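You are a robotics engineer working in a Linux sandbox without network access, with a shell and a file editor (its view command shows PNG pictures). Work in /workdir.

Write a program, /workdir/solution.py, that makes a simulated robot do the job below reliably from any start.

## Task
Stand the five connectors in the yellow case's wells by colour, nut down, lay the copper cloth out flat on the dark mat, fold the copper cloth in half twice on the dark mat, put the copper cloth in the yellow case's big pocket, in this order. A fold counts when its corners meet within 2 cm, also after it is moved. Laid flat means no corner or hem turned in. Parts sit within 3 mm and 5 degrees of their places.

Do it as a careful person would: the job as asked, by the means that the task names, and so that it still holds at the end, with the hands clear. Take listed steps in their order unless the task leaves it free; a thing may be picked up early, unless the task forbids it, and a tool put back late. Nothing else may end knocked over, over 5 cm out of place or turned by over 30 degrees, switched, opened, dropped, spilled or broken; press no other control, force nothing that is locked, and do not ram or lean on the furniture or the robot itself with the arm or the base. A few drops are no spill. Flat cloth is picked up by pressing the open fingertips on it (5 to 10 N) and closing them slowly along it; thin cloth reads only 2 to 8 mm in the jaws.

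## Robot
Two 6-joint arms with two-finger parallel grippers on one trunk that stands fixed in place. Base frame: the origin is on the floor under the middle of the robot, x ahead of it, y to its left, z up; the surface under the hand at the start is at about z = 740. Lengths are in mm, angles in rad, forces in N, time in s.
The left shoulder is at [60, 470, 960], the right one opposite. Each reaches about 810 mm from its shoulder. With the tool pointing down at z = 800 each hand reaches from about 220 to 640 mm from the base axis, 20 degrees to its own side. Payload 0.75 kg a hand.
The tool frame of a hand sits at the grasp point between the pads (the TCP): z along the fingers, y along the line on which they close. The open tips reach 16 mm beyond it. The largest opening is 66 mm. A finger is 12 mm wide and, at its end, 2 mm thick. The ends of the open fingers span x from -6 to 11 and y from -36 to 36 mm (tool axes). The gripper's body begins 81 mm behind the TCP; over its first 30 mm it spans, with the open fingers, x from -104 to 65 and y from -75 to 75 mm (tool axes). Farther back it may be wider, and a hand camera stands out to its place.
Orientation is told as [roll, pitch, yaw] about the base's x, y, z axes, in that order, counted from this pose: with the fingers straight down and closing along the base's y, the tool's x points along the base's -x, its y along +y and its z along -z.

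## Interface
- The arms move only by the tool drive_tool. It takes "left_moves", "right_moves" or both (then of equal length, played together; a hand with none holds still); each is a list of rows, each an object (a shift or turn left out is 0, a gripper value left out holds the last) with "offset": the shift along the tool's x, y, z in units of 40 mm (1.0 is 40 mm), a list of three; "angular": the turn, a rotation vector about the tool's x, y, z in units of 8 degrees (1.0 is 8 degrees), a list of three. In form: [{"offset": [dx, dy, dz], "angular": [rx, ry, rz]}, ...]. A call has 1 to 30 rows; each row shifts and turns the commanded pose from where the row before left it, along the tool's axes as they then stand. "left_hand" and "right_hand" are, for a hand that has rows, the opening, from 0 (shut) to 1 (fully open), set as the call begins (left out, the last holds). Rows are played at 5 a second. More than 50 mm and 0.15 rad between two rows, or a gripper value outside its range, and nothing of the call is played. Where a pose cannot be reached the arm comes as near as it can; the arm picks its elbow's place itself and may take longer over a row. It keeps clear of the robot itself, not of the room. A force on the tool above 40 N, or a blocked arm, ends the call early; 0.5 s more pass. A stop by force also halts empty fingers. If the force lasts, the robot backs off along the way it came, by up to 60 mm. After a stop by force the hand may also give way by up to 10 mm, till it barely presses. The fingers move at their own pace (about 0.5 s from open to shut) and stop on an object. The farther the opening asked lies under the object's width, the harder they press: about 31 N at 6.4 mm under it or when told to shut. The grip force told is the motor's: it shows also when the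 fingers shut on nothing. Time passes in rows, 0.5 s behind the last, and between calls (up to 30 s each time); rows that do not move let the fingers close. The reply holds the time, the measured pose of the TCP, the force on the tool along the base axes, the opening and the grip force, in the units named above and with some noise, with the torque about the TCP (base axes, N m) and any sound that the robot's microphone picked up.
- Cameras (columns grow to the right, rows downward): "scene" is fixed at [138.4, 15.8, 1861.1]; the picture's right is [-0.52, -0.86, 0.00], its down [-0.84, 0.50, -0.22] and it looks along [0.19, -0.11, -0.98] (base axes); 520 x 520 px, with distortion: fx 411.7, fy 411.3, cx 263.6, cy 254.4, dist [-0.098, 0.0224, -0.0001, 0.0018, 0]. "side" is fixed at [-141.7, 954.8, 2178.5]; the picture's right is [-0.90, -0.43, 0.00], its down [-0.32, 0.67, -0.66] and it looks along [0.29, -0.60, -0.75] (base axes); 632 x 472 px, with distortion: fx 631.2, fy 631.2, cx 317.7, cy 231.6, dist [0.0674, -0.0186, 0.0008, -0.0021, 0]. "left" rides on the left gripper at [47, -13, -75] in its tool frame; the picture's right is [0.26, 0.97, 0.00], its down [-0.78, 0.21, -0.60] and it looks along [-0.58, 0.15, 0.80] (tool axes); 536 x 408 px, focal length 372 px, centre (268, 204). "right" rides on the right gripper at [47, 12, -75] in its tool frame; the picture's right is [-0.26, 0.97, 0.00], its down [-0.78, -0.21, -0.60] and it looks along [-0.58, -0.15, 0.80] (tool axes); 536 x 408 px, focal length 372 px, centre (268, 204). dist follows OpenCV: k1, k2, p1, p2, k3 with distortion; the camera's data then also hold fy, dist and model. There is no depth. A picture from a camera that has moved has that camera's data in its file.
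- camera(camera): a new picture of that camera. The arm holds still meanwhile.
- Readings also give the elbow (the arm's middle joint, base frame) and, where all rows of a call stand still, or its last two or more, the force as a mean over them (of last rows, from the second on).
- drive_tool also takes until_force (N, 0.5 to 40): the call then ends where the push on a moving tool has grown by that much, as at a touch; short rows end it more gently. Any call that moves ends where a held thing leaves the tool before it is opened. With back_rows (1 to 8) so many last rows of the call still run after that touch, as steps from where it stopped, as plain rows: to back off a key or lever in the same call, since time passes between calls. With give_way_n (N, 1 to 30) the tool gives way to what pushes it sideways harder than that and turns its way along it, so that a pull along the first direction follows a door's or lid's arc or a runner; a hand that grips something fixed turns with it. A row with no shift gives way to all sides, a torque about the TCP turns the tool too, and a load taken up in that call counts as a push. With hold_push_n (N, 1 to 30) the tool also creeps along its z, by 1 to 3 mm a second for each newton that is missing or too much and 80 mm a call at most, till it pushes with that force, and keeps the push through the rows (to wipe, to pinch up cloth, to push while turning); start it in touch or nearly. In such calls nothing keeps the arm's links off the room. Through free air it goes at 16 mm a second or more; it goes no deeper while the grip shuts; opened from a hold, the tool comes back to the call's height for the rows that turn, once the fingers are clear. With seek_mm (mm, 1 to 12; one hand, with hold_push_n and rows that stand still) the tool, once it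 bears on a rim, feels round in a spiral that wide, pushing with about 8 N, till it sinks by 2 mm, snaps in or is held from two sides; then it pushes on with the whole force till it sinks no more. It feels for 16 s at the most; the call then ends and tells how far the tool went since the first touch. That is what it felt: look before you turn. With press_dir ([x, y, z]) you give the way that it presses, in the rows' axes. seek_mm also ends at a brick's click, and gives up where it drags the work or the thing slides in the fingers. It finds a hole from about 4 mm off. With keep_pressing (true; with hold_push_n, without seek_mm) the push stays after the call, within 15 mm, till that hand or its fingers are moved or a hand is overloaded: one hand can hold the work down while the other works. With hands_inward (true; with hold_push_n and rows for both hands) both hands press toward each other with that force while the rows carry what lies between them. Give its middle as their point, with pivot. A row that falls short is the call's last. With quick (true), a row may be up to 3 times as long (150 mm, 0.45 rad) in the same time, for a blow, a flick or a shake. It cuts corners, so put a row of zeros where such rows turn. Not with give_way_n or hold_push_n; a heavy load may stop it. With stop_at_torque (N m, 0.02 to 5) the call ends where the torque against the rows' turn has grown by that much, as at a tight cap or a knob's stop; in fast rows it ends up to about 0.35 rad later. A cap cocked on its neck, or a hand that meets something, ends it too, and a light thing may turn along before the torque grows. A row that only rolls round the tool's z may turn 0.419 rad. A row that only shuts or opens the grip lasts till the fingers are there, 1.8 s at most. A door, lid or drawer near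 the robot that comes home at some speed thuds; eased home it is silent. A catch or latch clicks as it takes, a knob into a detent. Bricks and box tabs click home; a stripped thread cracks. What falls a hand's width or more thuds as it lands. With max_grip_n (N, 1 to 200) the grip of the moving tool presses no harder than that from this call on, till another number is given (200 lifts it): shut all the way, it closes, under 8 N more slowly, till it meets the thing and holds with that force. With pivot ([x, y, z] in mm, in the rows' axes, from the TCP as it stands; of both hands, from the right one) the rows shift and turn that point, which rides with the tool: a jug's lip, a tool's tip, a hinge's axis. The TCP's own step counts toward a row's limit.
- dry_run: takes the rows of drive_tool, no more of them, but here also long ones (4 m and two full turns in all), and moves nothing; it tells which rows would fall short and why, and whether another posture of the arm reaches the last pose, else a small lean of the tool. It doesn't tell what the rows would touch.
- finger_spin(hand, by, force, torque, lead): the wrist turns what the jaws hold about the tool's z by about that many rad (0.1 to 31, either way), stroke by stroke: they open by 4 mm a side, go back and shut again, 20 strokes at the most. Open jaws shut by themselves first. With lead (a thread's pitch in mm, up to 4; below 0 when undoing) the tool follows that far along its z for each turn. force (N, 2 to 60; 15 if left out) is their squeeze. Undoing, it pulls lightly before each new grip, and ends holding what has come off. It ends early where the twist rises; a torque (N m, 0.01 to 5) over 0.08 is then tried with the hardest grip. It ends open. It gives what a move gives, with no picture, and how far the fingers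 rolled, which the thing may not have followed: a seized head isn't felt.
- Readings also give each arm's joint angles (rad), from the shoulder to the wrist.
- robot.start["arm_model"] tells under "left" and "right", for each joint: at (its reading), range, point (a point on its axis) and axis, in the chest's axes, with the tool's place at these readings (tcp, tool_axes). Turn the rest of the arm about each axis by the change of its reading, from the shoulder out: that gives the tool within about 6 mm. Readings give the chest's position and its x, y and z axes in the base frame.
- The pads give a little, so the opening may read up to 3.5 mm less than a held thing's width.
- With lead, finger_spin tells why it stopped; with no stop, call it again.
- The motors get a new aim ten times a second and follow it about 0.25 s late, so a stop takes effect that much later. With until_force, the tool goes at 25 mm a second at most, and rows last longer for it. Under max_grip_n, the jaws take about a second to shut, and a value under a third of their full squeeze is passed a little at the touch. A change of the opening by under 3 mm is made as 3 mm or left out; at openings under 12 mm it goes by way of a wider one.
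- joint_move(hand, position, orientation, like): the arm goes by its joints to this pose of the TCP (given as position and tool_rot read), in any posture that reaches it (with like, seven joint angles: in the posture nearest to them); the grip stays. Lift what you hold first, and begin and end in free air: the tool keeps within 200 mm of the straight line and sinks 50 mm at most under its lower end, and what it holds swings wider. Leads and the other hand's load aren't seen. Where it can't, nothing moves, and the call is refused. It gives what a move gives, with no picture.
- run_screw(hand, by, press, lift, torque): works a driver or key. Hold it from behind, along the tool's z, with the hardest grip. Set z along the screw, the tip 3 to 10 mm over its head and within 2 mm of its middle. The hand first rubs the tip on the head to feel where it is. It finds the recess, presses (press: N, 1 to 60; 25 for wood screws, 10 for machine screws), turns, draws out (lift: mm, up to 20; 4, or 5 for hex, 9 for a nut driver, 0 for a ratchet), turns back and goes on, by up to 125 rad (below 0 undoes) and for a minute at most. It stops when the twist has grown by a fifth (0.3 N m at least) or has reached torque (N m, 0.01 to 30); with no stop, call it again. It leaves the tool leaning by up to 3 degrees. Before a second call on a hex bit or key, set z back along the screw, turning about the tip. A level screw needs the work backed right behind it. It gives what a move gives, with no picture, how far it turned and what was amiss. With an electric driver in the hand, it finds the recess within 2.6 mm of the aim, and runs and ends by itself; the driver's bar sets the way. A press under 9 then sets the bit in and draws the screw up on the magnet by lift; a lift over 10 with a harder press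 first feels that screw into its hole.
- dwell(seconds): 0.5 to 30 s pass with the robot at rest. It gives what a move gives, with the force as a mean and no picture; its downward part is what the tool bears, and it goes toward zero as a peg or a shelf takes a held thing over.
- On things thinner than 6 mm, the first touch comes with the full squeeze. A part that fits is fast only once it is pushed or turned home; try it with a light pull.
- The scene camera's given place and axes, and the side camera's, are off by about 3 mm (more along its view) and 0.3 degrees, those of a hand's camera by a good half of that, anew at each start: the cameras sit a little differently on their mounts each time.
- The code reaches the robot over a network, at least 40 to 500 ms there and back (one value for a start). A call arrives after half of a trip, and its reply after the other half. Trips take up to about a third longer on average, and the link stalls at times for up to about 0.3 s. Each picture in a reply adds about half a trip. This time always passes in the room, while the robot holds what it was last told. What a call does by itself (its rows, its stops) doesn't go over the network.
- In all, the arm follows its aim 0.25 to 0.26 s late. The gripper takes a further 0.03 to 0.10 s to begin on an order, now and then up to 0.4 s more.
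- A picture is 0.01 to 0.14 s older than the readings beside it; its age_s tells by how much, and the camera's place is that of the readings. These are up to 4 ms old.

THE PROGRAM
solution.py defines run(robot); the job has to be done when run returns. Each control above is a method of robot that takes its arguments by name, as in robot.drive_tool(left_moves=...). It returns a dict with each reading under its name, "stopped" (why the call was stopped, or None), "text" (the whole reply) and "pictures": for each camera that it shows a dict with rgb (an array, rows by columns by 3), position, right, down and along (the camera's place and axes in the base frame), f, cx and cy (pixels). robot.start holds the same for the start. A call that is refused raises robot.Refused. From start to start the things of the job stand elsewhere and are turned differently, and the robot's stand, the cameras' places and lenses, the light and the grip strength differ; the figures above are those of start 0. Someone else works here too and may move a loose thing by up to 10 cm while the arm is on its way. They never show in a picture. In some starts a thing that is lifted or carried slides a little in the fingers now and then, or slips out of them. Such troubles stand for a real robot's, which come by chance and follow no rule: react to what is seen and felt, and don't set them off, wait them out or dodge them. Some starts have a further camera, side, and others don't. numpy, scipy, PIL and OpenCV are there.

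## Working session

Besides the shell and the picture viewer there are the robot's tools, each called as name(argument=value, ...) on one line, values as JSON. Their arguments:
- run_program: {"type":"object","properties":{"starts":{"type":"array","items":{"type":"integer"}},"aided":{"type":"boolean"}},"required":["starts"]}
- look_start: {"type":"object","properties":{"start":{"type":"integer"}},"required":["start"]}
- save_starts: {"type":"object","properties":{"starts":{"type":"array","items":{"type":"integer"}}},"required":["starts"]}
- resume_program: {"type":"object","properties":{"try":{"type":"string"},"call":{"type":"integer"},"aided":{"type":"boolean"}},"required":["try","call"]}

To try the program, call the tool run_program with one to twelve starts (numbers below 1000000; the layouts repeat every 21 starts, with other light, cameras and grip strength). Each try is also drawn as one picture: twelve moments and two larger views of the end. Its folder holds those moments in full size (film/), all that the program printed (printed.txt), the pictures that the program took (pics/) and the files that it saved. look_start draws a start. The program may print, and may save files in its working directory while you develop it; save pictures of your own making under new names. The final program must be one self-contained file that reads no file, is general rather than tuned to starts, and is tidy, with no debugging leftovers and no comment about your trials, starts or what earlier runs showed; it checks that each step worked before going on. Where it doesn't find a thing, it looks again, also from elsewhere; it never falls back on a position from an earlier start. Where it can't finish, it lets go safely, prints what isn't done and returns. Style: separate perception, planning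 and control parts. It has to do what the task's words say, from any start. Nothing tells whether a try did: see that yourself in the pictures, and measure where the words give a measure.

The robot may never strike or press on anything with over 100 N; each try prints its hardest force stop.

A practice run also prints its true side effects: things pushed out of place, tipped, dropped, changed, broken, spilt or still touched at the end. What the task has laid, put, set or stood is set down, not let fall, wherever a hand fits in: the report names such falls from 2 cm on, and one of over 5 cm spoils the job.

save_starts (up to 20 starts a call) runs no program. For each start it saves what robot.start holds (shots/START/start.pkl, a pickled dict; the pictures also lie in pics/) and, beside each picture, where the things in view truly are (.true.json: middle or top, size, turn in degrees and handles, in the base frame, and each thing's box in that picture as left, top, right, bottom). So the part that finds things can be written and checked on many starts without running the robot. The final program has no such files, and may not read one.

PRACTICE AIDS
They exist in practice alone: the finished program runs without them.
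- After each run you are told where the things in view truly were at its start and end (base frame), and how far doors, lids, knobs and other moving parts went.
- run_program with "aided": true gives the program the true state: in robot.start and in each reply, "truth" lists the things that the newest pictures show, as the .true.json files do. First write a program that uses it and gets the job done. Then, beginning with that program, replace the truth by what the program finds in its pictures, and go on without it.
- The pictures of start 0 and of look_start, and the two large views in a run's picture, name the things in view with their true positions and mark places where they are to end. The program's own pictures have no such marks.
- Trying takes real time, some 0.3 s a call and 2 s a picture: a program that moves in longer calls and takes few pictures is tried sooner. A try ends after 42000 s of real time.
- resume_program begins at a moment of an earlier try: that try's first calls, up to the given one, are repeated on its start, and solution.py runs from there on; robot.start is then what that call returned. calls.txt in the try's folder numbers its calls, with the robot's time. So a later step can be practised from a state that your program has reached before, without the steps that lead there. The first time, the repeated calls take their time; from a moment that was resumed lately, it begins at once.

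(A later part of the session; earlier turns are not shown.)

```bash
cd /workdir/src; cat 30_connectors.py 35_cloth.py
```

```text
# ======================================================================================
# Perception: the connectors
# ======================================================================================

ANY = none_of()
NUT = [(0, 10), (18, 10)]


class Connector:
    """A connector's shape, in a frame with its origin under the nut and z along it.

    body and cap are stacks of circles (height, radius): the coloured part and the metal end.
    """

    # How far a fit may turn and shift it, in its own axes. Lying, its x points up.
    STANDING = np.array([1e-4, 1e-4, 1e-4, 10, 10, 1e-2])
    SEATED = np.array([0.01, 0.01, 1e-4, 0.7, 0.7, 10])
    HELD = np.array([1e-4, 1e-4, 1e-4, 0.1, 1.0, 1.0])
    SLIPPED = np.array([0.008, 0.015, 1e-4, 1.0, 1.0, 3])
    LYING = np.array([0.3, 0.06, 1e-4, 1.0, 10, 10])

    def __init__(self, name, body, cap, grip_height, side_height):
        self.name, self.label = name, COLOUR[name]
        self.body, self.cap = np.array(body, float), cap
        self.grip_height, self.side_height = grip_height, side_height
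        self.length = max(height for height, _ in body + cap)
        self.radius = self.body[:, 1].max()

    @staticmethod
    def upright(where):
        return where[2, 2] > 0.9

    def middle(self, where):
        return moved(where, self.side_height * UP)

    def lying(self, spot, angle):
        """Its frame when it lies with its middle over that spot of the floor."""
        axis = at_height(way(angle), 0.0)
        return frame(np.c_[UP, np.cross(axis, UP), axis], spot + self.radius * UP - self.side_height * axis)

    def posts(self, where):
        """The room it takes, as rows of [x, y, top, radius]."""
        if self.upright(where):
            return [[*moved(where, self.length * UP), self.radius]]
        return [[*moved(where, height * UP) + self.radius * UP, self.radius] for height in np.linspace(8, self.length - 8, 4)]

    @staticmethod
    def silhouette(view, where, circles, count):
        """Points round a stack as the camera sees it, their ways outward and along, and its hull."""
        ring = way(np.arange(40) * np.pi / 20).T
        points = np.vstack([at_height(ring * radius, height) for height, radius in circles])
        pixels = view.project(moved(where, points)).astype(np.float32)
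        hull = cv2.convexHull(pixels, returnPoints=False)[:, 0]
        closed = np.r_[hull, hull[0]]
        steps = np.diff(pixels[closed], axis=0)
        run = np.r_[0, np.cumsum(norm(steps))]
        stations = (np.arange(count) + 0.5) / count * run[-1]
        rim = np.stack([np.interp(stations, run, points[closed, k]) for k in range(3)], 1)
        normals = -left_of(unit(steps[np.searchsorted(run, stations) - 1]))
        to_own = view.frame[:3, :2].T @ where[:3, :3]
        return rim, normals @ to_own, left_of(normals) @ to_own, pixels[hull]

    def outline(self, view, where):
        """The edges that show in this view, in the connector's own frame."""
        if self.label == WHITE:
            stacks = [(self.body, 60, any_of(WHITE, SLATE), ANY)]
        else:
            stacks = [(self.body, 60, any_of(self.label), none_of(self.label))]
        stacks += [(self.cap, 40, none_of(self.label), ANY)] if self.cap else []
        stacks += [] if self.upright(where) else [(NUT, 40, none_of(self.label), none_of(self.label))]
        stacks.sort(key=lambda stack: norm(moved(where, np.mean(stack[0], 0)[0] * UP) - view.eye))
        parts, nearer = [], []
        for circles, count, inside, outside in stacks:
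            *edges, hull = self.silhouette(view, where, circles, count)
            pixels = view.project(moved(where, edges[0]))
            free = [all(cv2.pointPolygonTest(other, tuple(p), True) < -2 for other in nearer) for p in pixels]
            parts.append(Outline(*edges, inside, outside)[np.array(free)])
            nearer.append(hull)
        return sum(parts[1:], parts[0])

    def fit(self, view, where, spread, reaches=(5, 3)):
        """Fits the connector's frame to the picture. Gives it and the share of edges that agree."""
        pivot = frame(np.eye(3), self.side_height * UP)
        outline = self.outline(view, where)

        def place(x):
            return where @ pivot @ twist(x) @ np.linalg.inv(pivot)

        fit = fit_outline(view, lambda x: (outline.moved(place(x)), view.frame), np.zeros(6),
                          spread, reaches)
        if not fit or not self.filled(view, place(fit[0])):
            return where, 0.0
        where = place(fit[0])
        return where, self.outline(view, where).moved(where).agreeing(view).mean()

    def filled(self, view, where):
        """Whether the inside of its body's picture shows its colour."""
        rim = self.silhouette(view, where, self.body, 24)[0]
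        inner = rim.mean(0) + np.linspace(0.2, 0.85, 5)[:, None, None] * (rim - rim.mean(0))
        pixels = view.project(moved(where, inner))
        own = view.shows(pixels, any_of(self.label)).mean()
        fitting = view.shows(pixels, any_of(self.label, WHITE, SLATE, DARK)).mean()
        return own > (0.07 if self.cap else 0.35) and fitting > 0.75

    def held(self, view, expected):
        """Its frame in the tool's: the expected one, unless the picture shows that it has slipped."""
        before = view.tool @ expected
        kept, kept_share = self.fit(view, before, self.HELD)
        slides = np.arange(-12, 6.1, 0.5)[:, None] * UP
        best, best_share = before, 0.0
        for tilt in np.arange(-15, 16, 3) * DEG:
            pivot = frame(np.eye(3), (self.grip_height - 8) * UP)
            where = before @ pivot @ twist(np.r_[0, tilt, 0, 0, 0, 0]) @ np.linalg.inv(pivot)
            shares = self.outline(view, where).moved(where).shares(view, slides, 0.6)
            shares = shares - 0.004 * norm(slides) - 0.5 * abs(tilt)
            if shares.max() > best_share:
                best, best_share = frame(np.eye(3), slides[shares.argmax()]) @ where, shares.max()
        where, share = self.fit(view, best, self.SLIPPED)
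        if share < max(0.6, kept_share + 0.2):
            where = kept if kept_share > 0.5 else before
        return np.linalg.inv(view.tool) @ where

    def patches(self, view, case):
        """Pixels in the middle of patches of this colour and about this width, those off the case first."""
        closing = np.ones((7, 7) if self.label == WHITE else (3, 3))
        mask = cv2.morphologyEx((view.labels == self.label).astype(np.uint8), cv2.MORPH_CLOSE, closing)
        depth = cv2.distanceTransform(np.pad(mask, 1), cv2.DIST_L2, 5)[1:-1, 1:-1]
        rows, columns = np.nonzero((depth == ndimage.maximum_filter(depth, 15)) & (depth > 1.3))
        pixels = np.c_[columns, rows]
        places = view.on_plane(pixels, CASE_RIM_Z)
        widths = depth[rows, columns] * ((places - view.eye) @ view.frame[:3, 2]) / view.focal[0]
        least = 0.55 if self.label == WHITE else 0.12
        fitting = (widths > least * self.radius) & (widths < 1.8 * self.radius) & BENCH.holds(places)
        on_case, kept = (np.abs(unplaced(case, places)) < CASE_HALF).all(1), []
        for k in sorted(np.flatnonzero(fitting), key=lambda k: (on_case[k] and self.label == ORANGE, -widths[k])):
            if all(norm(places[k] - places[other]) > 15 for other in kept):
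                kept.append(k)
        return pixels[kept[:8]]

    def guesses(self, view, pixel, mat, case):
        """Frames in which it could stand or lie behind that pixel, each with its search's reach."""
        height = self.body[:, 0].mean() if self.label == GREEN else self.side_height
        for level in (TABLE_Z, RING_Z):
            for above in (height, self.radius):
                xy = view.on_plane(pixel, level + above)[:2]
                floor = support_z(xy, mat, case)
                if abs(floor - level) > 10 or norm(unplaced(case, xy) - (-110, 0)) > 420:
                    continue
                if above == height:
                    yield frame(np.eye(3), at_height(xy, floor)), 21
                    continue
                for angle in np.arange(0, 360, 12) * DEG:
                    yield self.lying(at_height(xy, floor), angle), 6 if self.cap else 12

    def find(self, view, mat, case):
        """Its frame, standing or lying about, and the share of its edges that show; or None."""
        found = []
        for pixel in self.patches(view, case):
            tried = {True: [], False: []}
            for where, reach in self.guesses(view, pixel, mat, case):
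                shift, share = self.outline(view, where).moved(where).best_shift(view, reach, 1.5)
                tried[self.upright(where)].append((share, frame(np.eye(3), shift) @ where))
            for upright, guesses in tried.items():
                for share, where in sorted(guesses, key=lambda guess: -guess[0])[:3]:
                    if share > 0.35:
                        found.append(self.fit(view, where, self.STANDING if upright else self.LYING))
        well = at_height(placed(case, WELLS[self.name]), RING_Z)
        found = [fit for fit in found if not (self.upright(fit[0]) and norm(fit[0][:3, 3] - well) < 30)]
        best = max(found, key=lambda fit: fit[1], default=(None, 0))
        return best if best[1] > 0.55 else None

    def in_well(self, view, well):
        """Its frame if it stands on the floor of the well at that place, else None."""
        where, share = self.fit(view, frame(np.eye(3), at_height(well, WELL_FLOOR_Z)), self.SEATED, (6, 4, 3))
        return where if share > 0.38 and abs(where[2, 3] - WELL_FLOOR_Z) < 4 else None


SLEEVE, PLUG_END = [(27.2, 10), (46, 10), (47, 9)], [(47, 8), (56.5, 8)]
CONNECTORS = {c.name: c for c in (
    Connector("white", [(30, 16), (56.6, 16)], [], 50, 44),
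    Connector("blue", SLEEVE, PLUG_END, 48, 37),
    Connector("orange", SLEEVE, PLUG_END, 48, 37),
    Connector("red", SLEEVE, PLUG_END, 48, 37),
    Connector("green", [(18.7, 8.5), (40, 8.4), (76, 6), (79, 5.2), (80, 4)], [], 48, 35))}


# ======================================================================================
# Perception: the cloth
# ======================================================================================

TABLE = Plan((150, -660), (740, 640), 1.5)
SEEN_WIDER = 5.0


class Tip:
    """A pointed place on the cloth's outline.

    flaw is how far it is from a square corner, rise how high it stands over the table.
    """

    def __init__(self, xy, outward, flaw=0.0, rise=0.0):
        self.xy, self.outward, self.flaw, self.rise = np.asarray(xy, float), unit(outward), flaw, rise

    def shifted(self, by):
        return Tip(self.xy + by, self.outward, self.flaw, self.rise)

    def inside(self, depth):
        return self.shifted(-depth * self.outward)

    def flat(self):
        """The tip as it would lie if it were not raised."""
        return Tip(self.xy + min(self.rise ** 2 / 40, self.rise) * self.outward, self.outward, self.flaw)


def copper_map(view, grid, z):
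    """Where on a grid of points at that height the picture shows copper cloth."""
    pixels = view.project(at_height(grid, z))
    chroma = view.sample(view.chroma, pixels)
    redness = chroma[..., 0] - 0.45 * chroma[..., 1]
    seen = view.shows(pixels, none_of(DARK, RED, YELLOW))
    slate = ndimage.maximum_filter(view.labels == SLATE, 7)
    mask = seen & (redness > np.where(view.pick(slate, pixels, False), 0.14, 0.17))
    return cv2.morphologyEx(mask.astype(np.uint8), cv2.MORPH_OPEN, np.ones((3, 3)))


class Shape:
    """The cloth's outline from above, as points STEP mm apart, anticlockwise."""

    STEP = 2.0

    def __init__(self, contour):
        if cv2.contourArea(contour.astype(np.float32), True) < 0:
            contour = contour[::-1]
        contour = ndimage.gaussian_filter1d(contour, 1.2, axis=0, mode="wrap")
        closed = np.vstack([contour, contour[:1]])
        run = np.r_[0, np.cumsum(norm(np.diff(closed, axis=0)))]
        stations = np.arange(0, run[-1], self.STEP)
        self.points = np.stack([np.interp(stations, run, closed[:, k]) for k in (0, 1)], 1)
        moments = cv2.moments(self.points.astype(np.float32))
        self.share = moments["m00"] / CLOTH_SIDE ** 2
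        self.middle = np.array([moments["m10"], moments["m01"]]) / moments["m00"]

    @staticmethod
    def seen_in(view):
        """The largest patch of cloth on the table, or None."""
        contours, _ = cv2.findContours(copper_map(view, TABLE.xy, MAT_Z + 2), cv2.RETR_EXTERNAL, cv2.CHAIN_APPROX_NONE)
        largest = max(contours, key=cv2.contourArea, default=None)
        if largest is None or cv2.contourArea(largest) * TABLE.cell ** 2 < 0.05 * CLOTH_SIDE ** 2:
            return None
        return Shape(TABLE.to_xy(largest[:, 0]))

    def stretch(self, index, first, last):
        """The points from first to last mm along the outline from a point."""
        steps = np.arange(round(first / self.STEP), round(last / self.STEP) + 1)
        return self.points[(index + steps) % len(self.points)]

    def tip_at(self, index, leg=40):
        legs = [self.stretch(index, -leg, -8)[::-1], self.stretch(index, 8, leg)]
        ways = [unit(part[-4:].mean(0) - part[:4].mean(0)) for part in legs]
        bends = [np.abs((part - part.mean(0)) @ left_of(along)).max() for part, along in zip(legs, ways)]
        angle = wrap(heading(ways[0]) - heading(ways[1]) - np.pi) + np.pi
        normals = left_of(np.array(ways))
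        point = self.points[index]
        offsets = [(part.mean(0) - point) @ normal for part, normal in zip(legs, normals)]
        blunt = norm(np.linalg.lstsq(normals, offsets, rcond=0.1)[0])
        flaw = sum(bends) + max(0.0, blunt - 3) + 20 * abs(angle - np.pi / 2)
        outward = unit(point - self.stretch(index, -24, 24).mean(0))
        return Tip(point + 2.5 * outward, outward, flaw)

    def tips(self):
        """All pointed places, the most like a corner first."""
        before, after = (np.roll(self.points, k, 0) for k in (8, -8))
        bulge = ((self.points - before) * -left_of(unit(after - before))).sum(1)
        peaks = (bulge == ndimage.maximum_filter1d(bulge, 15, mode="wrap")) & (bulge > 4)
        return sorted((self.tip_at(index) for index in np.flatnonzero(peaks)), key=lambda tip: tip.flaw)

    def farthest(self, direction):
        return self.tip_at(int((self.points @ direction).argmax()))

    def core(self):
        """The place that lies deepest inside it."""
        low, high = self.points.min(0), self.points.max(0)
        return min(Plan(low, high, 10.0).xy.reshape(-1, 2), key=self.beyond)

    def box(self):
        """The corners of the tightest rectangle round it, anticlockwise."""
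        corners = cv2.boxPoints(cv2.minAreaRect(self.points.astype(np.float32))).astype(float)
        return corners[np.argsort(heading((corners - corners.mean(0)).T))]

    def corners(self):
        """The tips toward the rectangle's corners."""
        box = self.box()
        return [self.farthest(unit(box[k] - box[k - 1]) + unit(box[k] - box[k - 3])) for k in range(4)]

    def frame(self):
        """Where the outer lines of its four sides meet, anticlockwise from the near right."""
        box = self.box()
        normals, offsets = [], []
        for a, b in zip(np.roll(box, 1, 0), box):
            along = unit(b - a)
            run, depth = (self.points - a) @ along, (self.points - a) @ left_of(along)
            near = (depth < 45) & (np.abs(run / norm(b - a) - 0.5) < 0.38)
            run, depth, line = run[near], depth[near], np.zeros(2)
            for slack in (20, 10, 5, 3, 3) * int(near.sum() > 10):
                miss = depth - np.polyval(line, run)
                line = np.polyfit(run, depth, 1, w=1 / np.hypot(1, np.maximum(miss, -0.3 * miss) * 2 / slack))
            normals.append(left_of(along) - line[0] * along)
            offsets.append(normals[-1] @ a + line[1])
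        return np.array([np.linalg.solve([normals[k], normals[k - 3]], [offsets[k], offsets[k - 3]]) for k in range(4)])

    def beyond(self, xy):
        """How far a point lies outside the outline (below 0: inside)."""
        return -cv2.pointPolygonTest(self.points.astype(np.float32), (float(xy[0]), float(xy[1])), True)

    def dents(self, least):
        """Places where the outline falls short of its frame by more than that, the deepest first."""
        corners = self.frame()
        border = np.vstack([np.linspace(a, b, 40, endpoint=False) for a, b in zip(corners, np.roll(corners, -1, 0))])
        depths = np.array([self.beyond(xy) for xy in border])
        dents = []
        for k in np.argsort(-depths):
            if depths[k] > least and all(norm(border[k] - dent.xy) > 65 for dent in dents):
                inner = self.points[norm(self.points - border[k]) < depths[k] + 2].mean(0)
                dents.append(Tip(inner, border[k] - inner, flaw=depths[k]))
        return dents


def side_middles(corners):
    """The middles of a frame's sides with their ways outward: right, far, left, near."""
    middles = (corners + np.roll(corners, -1, 0)) / 2
    return [Tip(middles[k], middles[k] - middles[k - 2]) for k in range(4)]


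def side_lengths(corners):
    return norm(np.roll(corners, -1, 0) - corners)


def tip_near(view, tip, z, slack):
    """The tip as a hand's camera shows it from close by; None if it isn't within slack."""
    plan = Plan(tip.xy - 25 - slack, tip.xy + 25 + slack, 0.75)
    offsets = plan.xy[copper_map(view, plan.xy, z + tip.rise) > 0] - tip.xy
    along, across = offsets @ tip.outward, offsets @ left_of(tip.outward)
    near = (np.abs(across) < max(16, 0.7 * slack)) & (along > -10 - slack)
    if near.sum() < 40:
        return None
    reach = along[near] - 0.15 * np.abs(across[near])
    offset = offsets[near][reach > reach.max() - 0.8].mean(0)
    return tip.shifted(offset) if norm(offset) < slack else None


def tip_in_space(inner, outer, tip, z, slack):
    """The tip with its rise, from a view from over the cloth and one from over the tip."""
    first, second = (tip_near(view, Tip(tip.xy, tip.outward, tip.flaw), z, slack) for view in (inner, outer))
    if first is None or second is None:
        return second
    slopes = [(seen.xy - view.eye[:2]) / (view.eye[2] - z) for seen, view in ((first, inner), (second, outer))]
    rise = np.clip((first.xy - second.xy) @ tip.outward / ((slopes[0] - slopes[1]) @ tip.outward), 0, 30)
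    return Tip(second.xy - rise * slopes[1], tip.outward, tip.flaw, rise)


def hem_near(view, spot, z, slack=25):
    """The spot moved onto the hem as a hand's camera shows it; None if no hem is within slack."""
    runs, across = np.arange(-slack, slack, 0.5), np.arange(-22, 22.1, 2)
    grid = spot.xy + runs[None, :, None] * spot.outward + across[:, None, None] * left_of(spot.outward)
    ends = [runs[line > 0].max() for line in copper_map(view, grid, z) if line.any()]
    if len(ends) < 8 or np.median(ends) > slack - 2:
        return None
    return spot.shifted(np.median(ends) * spot.outward)
```

```bash
cd /workdir/src; cat 40_planning.py 50_control.py 60_survey.py
```

```text
# ======================================================================================
# Planning
# ======================================================================================

def finger_room(p, gap, posts):
    """The least distance from the fingers, which widen upward, to posts [x, y, top, radius]."""
    x, y, z = moved(np.linalg.inv(frame_of(p)), posts[:, :3]).T
    rise = np.maximum(TIP - z, 0)
    beside = np.maximum(np.abs(x) - 10 - 0.3 * rise, 0)
    behind = np.maximum(np.abs(y) - gap / 2 - 3 - 0.22 * rise, np.maximum(gap / 2 - np.abs(y), -5))
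    room = np.where(beside > 0, np.hypot(beside, np.maximum(behind, 0)), behind) - posts[:, 3]
    return np.min(room[z < TIP + 3], initial=100.0)


def roomiest(arm, poses, gap, posts, dislike):
    """Of the poses that the arm has, also higher up, the one that leaves the fingers most room; or None."""
    for p in sorted(poses, key=lambda p: dislike(p) - min(finger_room(p, gap, posts), 16)):
        if arm.takes(p) and arm.joints_for(raised(p, 90)) is not None:
            return p
    return None


def standing_grip(arm, connector, foot, gap, posts):
    """The pose that takes a standing connector from above. Near the robot's plate it leans inward."""
    bearing, z = arm.bearing(foot), foot[2] + connector.grip_height
    poses = []
    for yaw in bearing + np.arange(-100, 101, 5) * DEG:
        lean = min(0.0, most_lean_ahead(at_height(foot, z - TIP), yaw) - 0.03) / max(np.cos(yaw), 0.1)
        poses += [pose(foot, z, yaw, lean * way(yaw))] * int(lean > -0.35)
    return roomiest(arm, poses, gap, posts, lambda p: 2 * abs(p[3] - bearing) + 20 * norm(p[4:]))


def lying_grip(arm, connector, where, gap, posts, leans):
    """The pose that takes a lying connector across its body, leaning toward its nut by one of the leans."""
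    middle, nutward = connector.middle(where), unit(-where[:2, 2])
    bearing = arm.bearing(middle)
    poses = []
    for way_round, lean, roll, aside in itertools.product((1, -1), leans, (0, -0.2, 0.2), range(-6, 7, 2)):
        if way_round * lean > -0.5:
            yaw = bearing + wrap(heading(way_round * nutward) - bearing)
            z = middle[2] - connector.radius + 2.5 + FINGER_HALF * abs(np.sin(lean)) + gap / 2 * abs(roll)
            poses.append(by_tips(pose(middle[:2] + aside * left_of(nutward), z, yaw, lean * nutward + roll * left_of(nutward))))

    def dislike(p):
        off = moved(np.linalg.inv(frame_of(p)), middle)
        return abs(p[3] - bearing) + 0.3 * abs(off[1]) + 20 * abs(p[4:] @ left_of(nutward)) + 3 * abs(p[4:] @ nutward)

    return roomiest(arm, poses, gap, posts, dislike)


def holding_poses(arm, held, where, height=0.0):
    """Poses that bring a held thing into that frame, turned any way about the vertical through it at that height."""
    pivot = frame(np.eye(3), moved(where, height * UP))
    return [pose_of(pivot @ twist(np.r_[yaw * UP, 0, 0, 0]) @ np.linalg.inv(pivot) @ where @ np.linalg.inv(held),
                    arm.bearing(pivot[:2, 3])) for yaw in np.arange(0, 360, 5) * DEG]


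def low_path(start, end, posts):
    """A way for a connector's foot, round the posts if that lets it stay lower. Gives its turning point and height."""
    def height(via):
        points = np.vstack([np.linspace(start, via, 30), np.linspace(via, end, 30)])
        near = norm(posts[:, None, :2] - points).min(1) < posts[:, 3] + 28
        return max(CASE_RIM_Z, posts[near, 2].max(initial=0.0)) + 18

    vias = [(start + end) / 2] + [end + (-50, dy) for dy in (0, -30, 30)] + [end + (55, dy) for dy in (0, -60, 60)]
    via = min(vias, key=lambda via: height(via) + 0.03 * (norm(via - start) + norm(end - via)))
    return via, height(via)


def pinch_pose(arm, tip, z, depth, tilt=0.0, liked_lean=0.0):
    """Fingers that close on the tip's outward line, depth mm inside it, the outer one lower by tilt.

    Both fingertips have to bear, so the hand may only lean across that line, on which it then
    sets their lower edges. Where that is not enough to reach, the line is turned.
    """
    xy = tip.xy - depth * tip.outward
    bearing = arm.bearing(xy)
    swing = wrap(heading(tip.outward) + np.pi / 2 - bearing, np.pi)
    for share in np.arange(1, -0.01, -0.05):
        yaw = bearing + share * swing
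        closing = left_of(way(yaw)) * np.sign(left_of(way(yaw)) @ tip.outward)
        for lean in sorted(np.arange(-0.36, 0.76, 0.03), key=lambda lean: abs(lean - liked_lean)):
            edge = FINGER_HALF * np.clip(lean / 0.1, -1, 1)
            p = by_tips(pose(xy + edge * way(yaw), z + edge * np.sin(lean), yaw, lean * way(yaw) - tilt * closing))
            if arm.takes(p) and arm.joints_for(raised(p, 55)) is not None:
                return p
    return None


def ridge_pose(arm, spot, z, liked_lean=0.0):
    """Fingers that close across the spot's outward line, and so raise a ridge along it."""
    return pinch_pose(arm, Tip(spot.xy, left_of(spot.outward)), z, 0.0, 0.0, liked_lean)


def pinch_cost(arm, tip):
    """How awkward the tip is for this arm, in rad of leaning and turning."""
    p = pinch_pose(arm, tip, MAT_Z, 11)
    if p is None:
        return np.inf
    return norm(p[4:]) + 2 * abs(way(p[3]) @ tip.outward)


def share_out(arms, tips):
    """Gives two tips to the hands. Returns how awkward that is, and which hand takes which."""
    spots = dict(zip(HANDS, sorted(tips, key=lambda tip: -tip.xy[1])))
    across = unit(spots["left"].xy - spots["right"].xy)[1]
    return sum(pinch_cost(arms[hand], spots[hand]) for hand in HANDS) + 1 - across, spots


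def turns_over(spots, shape):
    """Whether cloth that is lifted by these tips and drawn toward the robot lands on its other face."""
    return left_of(spots["left"].xy - spots["right"].xy) @ (shape.middle - spots["right"].xy) > 0


def best_edge(arms, pairs, shape):
    """Of pairs of neighbouring corners, the one to lay the cloth by. Turning it over undoes curls."""
    def cost(pair):
        awkward, spots = share_out(arms, pair)
        return 10 * awkward + pair[0].flaw + pair[1].flaw - 10 * turns_over(spots, shape)

    return share_out(arms, min(pairs, key=cost))[1]


def best_tip(arm, shape):
    """The tip of a heap that looks most like a free corner; None if the arm reaches none."""
    costs = {tip: tip.flaw + 8 * pinch_cost(arm, tip) + 0.1 * tip.xy.sum() for tip in shape.tips()[:6]}
    return min((tip for tip in costs if np.isfinite(costs[tip])), key=costs.get, default=None)


def cloth_place(mat):
    """Where the middle of the flat cloth should be: on the mat, and in good reach of both hands."""
    return np.array([np.clip(446, mat[0] - 32, mat[0] + 25), np.clip(40, mat[1] - 30, mat[1] + 30)])


def strip_place(mat):
    """Where the middle of the first fold should be: on the mat, and with room for both hands side by side."""
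    return np.array([326.0, np.clip(-20, mat[1] - 34, mat[1] + 34)])


def is_square(shape):
    """Whether all of the cloth lies open, but for its corners."""
    return shape.share > 0.94 and side_lengths(shape.frame()).min() > CLOTH_SIDE - 16


def lies_ready(shape, mat):
    """Whether the open cloth lies on the mat, straight and in reach."""
    corners = shape.frame()
    askew = heading(corners[1] + corners[2] - corners[0] - corners[3])
    return (np.abs(unplaced(mat, corners)).max() < MAT_HALF + 2 and abs(askew) < 10 * DEG
            and norm(shape.middle - cloth_place(mat)) < 35 and corners[:, 0].min() > 262)


def measures(shape, length, width, slack):
    """Whether the cloth fills a rectangle with these sides along x and y, none more than slack off."""
    corners = shape.frame()
    filled = shape.share * CLOTH_SIDE ** 2 / cv2.contourArea(corners.astype(np.float32))
    return filled > 0.9 and np.abs(side_lengths(corners) - SEEN_WIDER - [length, width] * 2).max() < slack


def pocket_entry(case):
    """The middle of the pocket's wall on the mat's side, pointing into the pocket."""
    inward = way(case[2] - np.pi / 2)
    return Tip(placed(case, POCKET_MIDDLE) - CASE_HALF[1] * inward, inward)


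def packet_place(case):
    """Where the near end of the second fold should lie: in reach, and nearly in line with the pocket."""
    entry, y = pocket_entry(case).xy, -115.0
    return np.array([np.clip(entry[0] - CLOTH_SIDE / 4 - 0.3 * (y - entry[1]), 330, 400), y])


def beyond_pocket(shape, case):
    """How far the cloth reaches beyond the pocket's floor."""
    return (np.abs(unplaced(case, shape.points) - POCKET_MIDDLE) - POCKET_HALF).max()


# ======================================================================================
# Control: the robot's calls, in true poses
# ======================================================================================

OUT_OF_REACH = "out of reach"


class Rig:
    """Moves the hands and takes pictures, with the arms' errors taken out."""

    MAX_ROWS = 30

    def __init__(self, robot):
        self.robot = robot
        self.readings = {key: value for key, value in robot.start.items() if key != "pictures"}
        chest = np.array(self.readings["chest position"])
        self.arms = {hand: Arm(self.readings["arm_model"][hand], chest) for hand in HANDS}
        self.aims = {hand: self.read_frame(hand) for hand in HANDS}
        self.fixed_cameras = [camera for camera in ("scene", "side") if camera in robot.start.get("pictures", {})]
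        self.tones = {}
        self.scene_twist = np.zeros(6)

    def call(self, control, **arguments):
        reply = getattr(self.robot, control)(**arguments)
        self.readings.update({key: value for key, value in reply.items() if key != "pictures"})
        return reply

    def joints(self, hand):
        return np.array(self.readings[hand + "_joint angles"])[Arm.JOINTS]

    def read_frame(self, hand):
        rotation = Rotation.from_euler("xyz", self.readings[hand + "_tool_rot"]).as_matrix()
        return frame(rotation @ FINGERS_DOWN, self.readings[hand + "_position"])

    def tool(self, hand):
        return self.arms[hand].correction(self.joints(hand)) @ self.read_frame(hand)

    def pose(self, hand):
        tool = self.tool(hand)
        return pose_of(tool, self.arms[hand].bearing(tool[:3, 3]) - self.joints(hand)[5] * self.arms[hand].roll_sign)

    def lag(self, hand):
        """The twist from where the hand was told to be to where it is."""
        step = np.linalg.inv(self.aims[hand]) @ self.read_frame(hand)
        return np.r_[rotvec_of(step[:3, :3]), step[:3, 3]]

    def gap(self, hand):
        return self.readings[hand + "_finger_gap"]

    def force(self, hand):
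        return np.array(self.readings[hand + "_wrist_force"])

    def look(self, camera):
        view = View(self.call("camera", camera=camera)["pictures"][camera], self.tones.get(camera))
        if camera in HANDS:
            view.joints, view.tool, view.gap = self.joints(camera), self.tool(camera), self.gap(camera)
            view.frame = self.arms[camera].true_camera(view.joints, view.read_frame)
        elif camera == "scene":
            view.frame = view.read_frame @ twist(self.scene_twist)
        return view

    def rows(self, hand, poses, start, longest=1.0):
        """Rows that lead from the read frame start through the true poses."""
        arm, q, rows = self.arms[hand], self.joints(hand), []
        for p in poses:
            solved = arm.joints_for(p, 0.0)
            q = q if solved is None else solved
            goal = np.linalg.inv(arm.correction(q)) @ frame_of(p)
            step = np.linalg.inv(start) @ goal
            shift, rotvec = step[:3, 3], rotvec_of(step[:3, :3])
            shift = shift * min(1.0, longest * 49 / max(norm(shift), 1e-9))
            rotvec = rotvec * min(1.0, longest * 0.148 / max(norm(rotvec), 1e-9))
            rows.append(np.r_[rotvec, shift])
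            start = start @ twist(rows[-1])
        return rows

    @staticmethod
    def moves(rows):
        return {hand + "_moves": [{"offset": (s[3:] / 40).tolist(), "angular": (s[:3] / (8 * DEG)).tolist()}
                                  for s in steps] for hand, steps in rows.items()}

    def drive(self, rows, gaps=None, **options):
        """Plays rows (hand: list of twists in the tool's axes). Gives why it stopped, or None."""
        count = len(next(iter(rows.values())))
        for first in range(0, count, self.MAX_ROWS):
            part = {hand: steps[first:first + self.MAX_ROWS] for hand, steps in rows.items()}
            arguments = self.moves(part)
            if first == 0:
                arguments.update({hand + "_hand": float(gap / FULL_GAP) for hand, gap in (gaps or {}).items()})
            reply = self.call("drive_tool", **arguments, **options)
            stopped = reply["stopped"] or (OUT_OF_REACH if OUT_OF_REACH in reply["text"] else None)
            for hand, steps in part.items():
                for step in steps:
                    self.aims[hand] = self.aims[hand] @ twist(step)
                if stopped or norm(self.lag(hand)[3:]) > 45:
                    self.aims[hand] = self.read_frame(hand)
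                elif "hold_push_n" in options:
                    self.aims[hand] = self.aims[hand] @ frame(np.eye(3), self.lag(hand)[5] * UP)
            if stopped:
                return stopped
        return None

    def glide(self, paths, pace=35.0, gaps=None, rest=0, heed=0.2, **options):
        """Leads the hands through their poses (hand: list of poses), pace mm a row.

        heed: the share of the joints' present lag that the way makes up for.
        """
        paths = {hand: [self.pose(hand), *path] for hand, path in paths.items()}
        legs = {hand: list(zip(path, path[1:])) for hand, path in paths.items()}
        poses = {hand: [] for hand in paths}
        for leg in zip(*legs.values()):
            count = max(max(norm(b[:3] - a[:3]) / pace, norm(b[3:] - a[3:]) / min(0.125, pace / 150))
                        for a, b in leg)
            count = max(1, int(np.ceil(count - 0.2)))
            for hand, (a, b) in zip(paths, leg):
                poses[hand] += [a + (b - a) * (k + 1) / count for k in range(count)]
        for hand in paths:
            self.aims[hand] = self.aims[hand] @ twist(heed * self.lag(hand))
        rows = {hand: self.rows(hand, poses[hand], self.aims[hand]) + [np.zeros(6)] * rest
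                for hand in paths}
        return self.drive(rows, gaps, **options)

    def settle(self, goals, **options):
        """A short step to the goals (hand: pose) that makes up for the joints' present lag."""
        if self.glide({hand: [goal] for hand, goal in goals.items()}, pace=5, heed=0.75, **options):
            raise Setback("the way is blocked")

    def descend(self, goals, heights, offset=raised, **options):
        """Comes down on the goals step by step. The joints keep turning one way, so their lag is steady."""
        for height in heights:
            self.settle({hand: offset(goal, height) for hand, goal in goals.items()}, **options)

    def slide(self, hand, by, push):
        """Slides the pressing fingertips that far over what they press on."""
        goal = self.tool(hand)[:2, 3] + by
        for _ in range(6):
            miss = goal - self.tool(hand)[:2, 3]
            if miss @ unit(by) < 2.5:
                break
            step = np.r_[0, 0, 0, at_height(miss, 0.0) @ self.tool(hand)[:3, :3] / 3]
            self.drive({hand: [step] * 3 + [np.zeros(6)]}, hold_push_n=push)

    def still(self, hands, count, gaps=None, **options):
        return self.drive({hand: [np.zeros(6)] * count for hand in hands}, gaps, **options)


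# ======================================================================================
# The job
# ======================================================================================

PARK = {"left": pose((170, 690), 1020, 0.6), "right": pose((170, -690), 1020, -0.6)}
OUTLOOK = {"left": pose((260, 220), 1120, -0.4), "right": pose((260, -300), 1120, 0.2)}

# Places from which the hands look at the landmarks: offset, height, yaw, lean (degrees).
SURVEY_VIEWS = {
    "right": [("case", (-170, 0), 1030, 0, (0, 0)), ("case", (-120, 0), 880, 0, (0, 0)),
              ("case", (-100, 60), 900, -55, (0, 0)), ("case", (-60, -20), 960, 10, (-22, 0)),
              ("case", (-110, -70), 900, 65, (0, 0)), ("mat", (-130, -200), 1000, 45, (0, 0)),
              ("mat", (-110, -60), 900, 130, (10, 15)), ("mat", (-60, -70), 940, 55, (12, 16)),
              ("mat", (60, -120), 890, -40, (20, 15))],
    "left": [("mat", (-160, 140), 1030, -40, (0, 0)), ("mat", (-100, 200), 900, 0, (0, 0)),
             ("mat", (60, 170), 870, 5, (22, -12)), ("mat", (-60, 50), 950, -80, (10, -20)),
             ("mat", (-120, -30), 890, -90, (12, -30)), ("mat", (-110, 130), 890, -140, (0, 0)),
             ("mat", (-130, 150), 880, 100, (0, 0))],
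}


class Job:
    """What all steps share: the robot, and where the mat and the case are."""

    def __init__(self, robot):
        self.rig = Rig(robot)
        self.mat = self.case = None
        self.touch = np.array([2.0, 2.0])

    def park(self, *hands):
        """Takes the hands up and out of the fixed cameras' way."""
        rig = self.rig
        paths = {}
        for hand in hands:
            now = rig.pose(hand)
            if norm(now[:3] - PARK[hand][:3]) > 40:
                clear = now if now[2] > 900 else rig.arms[hand].reaching(now[:2], 890, now[3], now[4:])
                paths[hand] = [clear, PARK[hand]]
        if paths:
            rig.glide(paths, pace=45)

    def overviews(self, free=HANDS):
        """Pictures of the bench from one place after another, with the free hands out of the way."""
        self.park(*free)
        for camera in self.rig.fixed_cameras:
            yield self.rig.look(camera)
        for hand in free:
            self.rig.glide({hand: [OUTLOOK[hand]]}, pace=45, rest=1)
            view = self.rig.look(hand)
            self.park(hand)
            yield view

    def first_seen(self, find, what, free=HANDS):
        for view in self.overviews(free):
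            found = find(view)
            if found is not None:
                return found
        raise Setback(f"the {what} is not to be seen")

    def find_landmarks(self):
        """Finds the mat and the case again, in case they have been moved."""
        scene = next(self.overviews())
        for name, place in (("mat", find_mat(scene)), ("case", find_case(scene))):
            if place is not None and norm(place[:2] - getattr(self, name)[:2]) > 4:
                setattr(self, name, place)

    def learn_tone(self, camera, view):
        """Takes a camera's colour cast from its first good view of the mat."""
        tone = None if camera in self.rig.tones else view.tone_on(self.mat)
        if tone:
            self.rig.tones[camera] = tone
            view.set_tone(tone)

    def survey(self):
        """Finds the mat and the case, and measures each arm's errors against them."""
        rig = self.rig
        self.mat = self.first_seen(find_mat, "mat")
        scene = rig.look("scene")
        self.learn_tone("scene", scene)
        self.case = self.first_seen(find_case, "case")
        survey = Survey(rig.arms, self.mat, self.case)
        survey.add("scene", scene, 0.9 * DEG)
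        for hand in HANDS:
            doubt = 9 * DEG
            for landmark, offset, z, yaw, lean in SURVEY_VIEWS[hand]:
                goal = pose(getattr(survey, landmark)[:2] + offset, z, yaw * DEG, np.array(lean) * DEG)
                if rig.arms[hand].joints_for(goal) is None:
                    continue
                rig.glide({hand: [goal]}, pace=45, rest=1)
                view = rig.look(hand)
                self.learn_tone(hand, view)
                if survey.add(hand, view, doubt):
                    survey.solve()
                    doubt = 2.7 * DEG
            self.park(hand)
        self.mat, self.case, rig.scene_twist = survey.mat, survey.case, survey.scene_twist
```

```bash
cd /workdir/src; cat 70_seating.py 90_packing.py
```

```text
class Seating:
    """Stands the connectors in their wells with the right hand."""

    HAND = "right"
    HOVER_Z = 872.0
    MOST_STEPS = 22
    # Places to look from: offset in the case's frame, yaw (degrees).
    LOOKOUTS = [((-215, 50), 0), ((-200, -130), 0), ((-110, -190), -20), ((-170, -30), -60),
                ((-170, -30), 60), ((-230, 110), 50), ((-210, -220), -40), ((-20, -170), 20),
                ((-90, 20), 0), ((-150, 170), 20), ((-160, 260), 70), ((-20, 190), 30),
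                ((20, -40), 0), ((-130, -290), -60), ((-190, 170), 120), ((-190, -140), -120)]
    # The lean with which a lying connector is taken; turned upright, it leaves the hand leaning the other way.
    RIGHTING_LEAN = 47 * DEG

    def __init__(self, job):
        self.job, self.rig, self.arm = job, job.rig, job.rig.arms[self.HAND]
        self.loose = {}
        self.seated = set()
        self.held = None

    def well(self, connector):
        return placed(self.job.case, WELLS[connector.name])

    def posts(self, but):
        """What stands in the way, as rows of [x, y, top, radius]."""
        walls = Outline.box(CASE_HALF, CASE_RIM_Z, 70, 0, 0).at(self.job.case).points
        step = at_height(placed(self.job.case, np.linspace(SQUARE[0], SQUARE[3], 50) * POCKET_HALF + POCKET_MIDDLE), RING_Z)
        posts = [[*point, 1.0] for point in np.vstack([walls, step])]
        for name, other in CONNECTORS.items():
            if other is not but and name in self.seated:
                posts += other.posts(frame(np.eye(3), at_height(self.well(other), WELL_FLOOR_Z)))
            elif other is not but and name in self.loose:
                posts += other.posts(self.loose[name][0])
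        return np.array(posts)

    def glide(self, *poses, **options):
        if self.rig.glide({self.HAND: poses}, **options) not in (None, OUT_OF_REACH):
            raise Setback("the hand was stopped on its way")

    def go_over(self, goal, **options):
        """Takes the empty hand to a pose above everything on the table, rising first."""
        now = self.rig.pose(self.HAND)
        self.glide(raised(now, max(0, min(goal[2], 900) - now[2])), goal, rest=1, **options)

    def note(self, view):
        """Takes from a picture where the connectors are that are not yet known to be seated."""
        for name in sorted(set(CONNECTORS) - self.seated):
            connector = CONNECTORS[name]
            if connector.in_well(view, self.well(connector)) is not None:
                self.seated.add(name)
                self.loose.pop(name, None)
                continue
            found = connector.find(view, self.job.mat, self.job.case)
            if found and found[1] > self.loose.get(name, (None, 0))[1]:
                self.loose[name] = found

    def look_round(self):
        """Looks from one place after another till all connectors are found."""
        self.loose = {}
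        for offset, yaw in self.LOOKOUTS:
            self.go_over(self.arm.reaching(placed(self.job.case, offset), 970, yaw * DEG), pace=45, gaps={self.HAND: FULL_GAP})
            self.note(self.rig.look(self.HAND))
            if sum(share > 0.65 for _, share in self.loose.values()) + len(self.seated) == len(CONNECTORS):
                break

    def spot(self, connector):
        """Looks again at a loose connector. Gives its frame."""
        found = connector.find(self.rig.look(self.HAND), self.job.mat, self.job.case)
        if not found or connector.upright(found[0]) != connector.upright(self.loose[connector.name][0]):
            raise Setback(f"the {connector.name} connector is not where it was")
        self.loose[connector.name] = found
        return found[0]

    def pick_up(self, connector, gap, plan):
        """Grips a loose connector in the pose that plan gives for its frame."""
        rig, hand = self.rig, self.HAND
        where = self.loose[connector.name][0]
        for _ in range(4):
            grip = plan(where)
            if grip is None:
                raise Setback(f"the {connector.name} connector is out of reach")
            self.go_over(backed(grip, self.HOVER_Z - grip[2]), pace=40, gaps={hand: FULL_GAP})
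            before, where = where, self.spot(connector)
            if norm(connector.middle(where) - connector.middle(before)) < 6:
                break
        grip[:2] += (connector.middle(where) - connector.middle(before))[:2]
        clear = max(post[2] for post in connector.posts(where)) + TIP + 12 - grip[2]
        self.glide(backed(grip, clear + 10), pace=12, gaps={hand: gap}, heed=0.5)
        rig.descend({hand: grip}, [clear], backed)
        before, where = where, self.spot(connector)
        if norm(connector.middle(where) - connector.middle(before)) > 6:
            raise Setback(f"the {connector.name} connector has been moved")
        grip[:2] += (connector.middle(where) - connector.middle(before))[:2]
        rig.descend({hand: grip}, np.linspace(clear, 0, 5)[1:], backed)
        rig.still([hand], 4, gaps={hand: 0}, max_grip_n=200)
        if connector.upright(where):
            where = frame(turn(grip[3] * UP), where[:3, 3])
        self.held = np.linalg.inv(rig.tool(hand)) @ where
        self.held[1, 3] -= connector.middle(self.held)[1]
        del self.loose[connector.name]
        self.check_hold(connector)

    def check_hold(self, connector):
        if self.rig.gap(self.HAND) < connector.radius:
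            self.held = None
            raise Setback(f"the {connector.name} connector is not in the fingers")

    def lowest(self, connector, p):
        """The height of the held connector's lowest point when the hand has that pose."""
        where = frame_of(p) @ self.held
        return min(moved(where, [0 * UP, connector.length * UP])[:, 2]) - connector.radius * norm(where[:2, 2])

    def carry(self, connector, goal):
        """Carries the connector, as low as it safely can, to over the goal."""
        rig, hand = self.rig, self.HAND
        now = rig.pose(hand)
        via, height = low_path(now[:2], goal[:2], self.posts(connector))
        if not connector.upright(rig.tool(hand) @ self.held):
            height = self.posts(connector)[:, 2].max() + 25
        start, end = (raised(p, height - self.lowest(connector, p)) for p in (now, goal))
        self.glide(raised(start, 6), pace=12)
        if rig.pose(hand)[2] < start[2] - 5:
            rig.settle({hand: raised(start, 6)})
        between = (start + end) / 2
        self.glide(np.r_[via, between[2:]], end, pace=20, rest=1)
        self.check_hold(connector)

    def let_go(self, gap):
        """Opens and draws the fingers back."""
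        self.rig.still([self.HAND], 3, gaps={self.HAND: gap})
        self.held = None
        now = self.rig.pose(self.HAND)
        self.glide(backed(now, 55), raised(backed(now, 55), max(0, self.HOVER_Z - backed(now, 55)[2])), pace=25, rest=1)

    def set_down(self, connector, upright):
        """Puts the held connector on a free spot of the mat; if lying, across the arm's line, as it is best taken again."""
        spot = at_height(placed(self.job.mat, (-35, -80)), MAT_Z)
        bearing = self.arm.bearing(spot)
        where = frame(np.eye(3), spot) if upright else connector.lying(spot, 0.0)
        poses = [p for p in holding_poses(self.arm, self.held, where, connector.side_height) if abs(p[3] - bearing) < 2.3]

        def dislike(p):
            nutward = -(frame_of(p) @ self.held)[:2, 2]
            return 0.2 * abs(p[3] - bearing) - min(self.arm.slack(p), 70) / 20 - 2 * nutward @ way(bearing - 1.2)

        goal = roomiest(self.arm, poses, 0.0, self.posts(connector), dislike)
        if goal is None:
            raise Setback("there is no place to set the connector down")
        self.carry(connector, goal)
        self.glide(raised(goal, 28), pace=12)
        self.rig.descend({self.HAND: goal}, [18, 9, 3, -2])
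        self.loose[connector.name] = (self.rig.tool(self.HAND) @ self.held, 0.5)
        self.let_go(2 * connector.radius + 24)

    def stand_up(self, connector):
        """Stands a lying connector up, after laying it where the leaning hand has room."""
        gap, posts = 2 * connector.radius + 14, self.posts(connector)

        def leaning(where):
            return lying_grip(self.arm, connector, where, gap, posts, [self.RIGHTING_LEAN])

        def steep(where):
            return lying_grip(self.arm, connector, where, gap, posts, np.arange(-0.3, 0.31, 0.1))

        where = self.loose[connector.name][0]
        middle = connector.middle(where)
        roomy = norm(posts[:, :2] - middle[:2]).min() > 125 and leaning(where) is not None
        self.pick_up(connector, gap, leaning if roomy else steep)
        self.set_down(connector, roomy)

    def over_well(self, connector, yaw):
        """The hand's pose, at that yaw, that has the nut upright at the mouth of the well."""
        poses = holding_poses(self.arm, self.held, frame(np.eye(3), at_height(self.well(connector), RING_Z)))
        return min(poses, key=lambda p: abs(p[3] - yaw))

    def aim(self, connector):
        """Looks at the held connector and at the wells."""
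        self.check_hold(connector)
        view = self.rig.look(self.HAND)
        self.held = connector.held(view, self.held)
        case = case_near(view, self.job.case)
        if case is None:
            raise Setback("the wells are not where they were")
        self.job.case = case

    def depth(self):
        return RING_Z - (self.rig.tool(self.HAND) @ self.held)[2, 3]

    def line_up(self, connector, yaw):
        """Brings the nut to just above the well's mouth. Gives the pose at the mouth."""
        rig, hand = self.rig, self.HAND
        for _ in range(3):
            rig.descend({hand: self.over_well(connector, yaw)}, [h for h in (50, 36, 26, 18) if h < 3 - self.depth()][-3:])
            self.aim(connector)
            mouth = self.over_well(connector, yaw)
            rig.descend({hand: mouth}, [12, 7, 3])
            if norm(rig.pose(hand)[:2] - mouth[:2]) < 1.5:
                break
            self.glide(raised(mouth, 30), pace=15, heed=0.0)
        return mouth

    def press_home(self):
        """Pushes down lightly till the nut sinks no more; at the rim it feels for the hole. Gives whether it is home."""
        depth, sought = self.depth(), False
        for _ in range(8):
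            self.rig.still([self.HAND], 5, hold_push_n=5)
            before, depth = depth, self.depth()
            if depth - before < 1:
                if depth > 8 or sought:
                    break
                sought = True
                self.rig.still([self.HAND], 3, hold_push_n=6, seek_mm=4)
        return depth > 18

    def put_in(self, connector):
        """Carries the connector to its well, lowers it to the floor and lets go."""
        rig, hand, gap = self.rig, self.HAND, 2 * connector.radius + 14
        now, posts = rig.pose(hand), self.posts(connector)
        seats = holding_poses(self.arm, self.held, frame(np.eye(3), at_height(self.well(connector), WELL_FLOOR_Z)))
        bearing = self.arm.bearing(self.well(connector))
        seat = roomiest(self.arm, [p for p in seats if abs(p[3] - bearing) < 1.8], gap, posts, lambda p: 2 * abs(p[3] - now[3]))
        if seat is None:
            raise Setback("the wells are out of reach")
        self.carry(connector, seat)
        for _ in range(3):
            mouth = self.line_up(connector, seat[3])
            rig.descend({hand: mouth}, [-3])
            if self.press_home():
                self.check_hold(connector)
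                return self.let_go(gap)
            self.glide(raised(mouth, 42), pace=12)
        raise Setback(f"the {connector.name} connector does not go into its well")

    def seat(self, connector):
        gap, posts = 2 * connector.radius + 18, self.posts(connector)
        self.pick_up(connector, gap, lambda where: standing_grip(self.arm, connector, where[:3, 3], gap, posts))
        self.put_in(connector)
        self.rig.still([self.HAND], 1, gaps={self.HAND: FULL_GAP})
        if connector.in_well(self.rig.look(self.HAND), self.well(connector)) is None:
            raise Setback(f"the {connector.name} connector is not to be seen in its well")
        self.seated.add(connector.name)

    def recover(self, connector):
        """Sets down what the hand still holds, and looks where everything is."""
        try:
            if self.held is not None:
                self.check_hold(connector)
                self.set_down(connector, connector.upright(self.rig.tool(self.HAND) @ self.held))
        except Setback:
            pass
        self.let_go(min(FULL_GAP, self.rig.gap(self.HAND) + 12))
        self.job.find_landmarks()
        self.look_round()

    def run(self):
        """Gives the names of the connectors that could not be seated."""
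        failures = dict.fromkeys(CONNECTORS, 0)
        self.look_round()
        for _ in range(self.MOST_STEPS):
            waiting = [name for name in CONNECTORS if name in self.loose and failures[name] < 6]
            if not waiting:
                break
            connector = CONNECTORS[min(waiting, key=failures.get)]
            try:
                (self.seat if connector.upright(self.loose[connector.name][0]) else self.stand_up)(connector)
            except Setback:
                failures[connector.name] += 1
                self.recover(connector)
        return sorted(set(CONNECTORS) - self.seated)


class Packing:
    """Looks at the cloth and takes the step that its state calls for, till it lies folded in the pocket."""

    MOST_STEPS = 24
    MOST_DENT = 13.0
    FOLD_SLACK = 13.0

    def __init__(self, job):
        self.job, self.spreading, self.folding = job, Spreading(job), Folding(job)
        self.history = []

    def last(self, *steps):
        return bool(self.history) and self.history[-1] in steps

    def next_step(self, shape):
        """What to do with cloth of that shape; None if it is packed."""
        spreading, folding, half = self.spreading, self.folding, CLOTH_SIDE / 2
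        if self.last(folding.stow) and beyond_pocket(shape, self.job.case) < 6:
            return None
        if self.last(folding.quarter, folding.stow) and measures(shape, half, half, self.FOLD_SLACK + 5):
            return folding.stow
        if self.last(folding.halve, folding.quarter) and measures(shape, half, CLOTH_SIDE, self.FOLD_SLACK):
            return folding.quarter
        if is_square(shape) and lies_ready(shape, self.job.mat):
            if not shape.dents(self.MOST_DENT):
                return folding.halve
            if self.history[-2:] != [spreading.brush] * 2:
                return spreading.brush
        if shape.share > 0.68:
            return spreading.lay_again
        return spreading.open_out if best_tip(self.job.rig.arms["left"], shape) else spreading.fetch

    def run(self):
        """Gives whether the folded cloth lies in the pocket."""
        for _ in range(self.MOST_STEPS):
            shape = self.spreading.shape()
            step = self.next_step(shape)
            if step is None:
                return True
            self.history.append(step)
            try:
                step(shape)
            except Setback:
                step.__self__.let_go()
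        return False


def do_job(job):
    """Gives what is not done."""
    job.survey()
    undone = [f"the {name} connector is not in its well" for name in Seating(job).run()]
    job.find_landmarks()
    if not Packing(job).run():
        undone.append("the cloth does not lie folded twice in the pocket")
    return undone


def run(robot):
    job = Job(robot)
    try:
        undone = do_job(job)
    except (Setback, robot.Refused) as trouble:
        undone = [f"the job was broken off: {trouble}"]
        job.rig.still(HANDS, 2, gaps=dict.fromkeys(HANDS, FULL_GAP))
    job.park(*HANDS)
    print("Not done: " + "; ".join(undone) if undone else "Done.")
```

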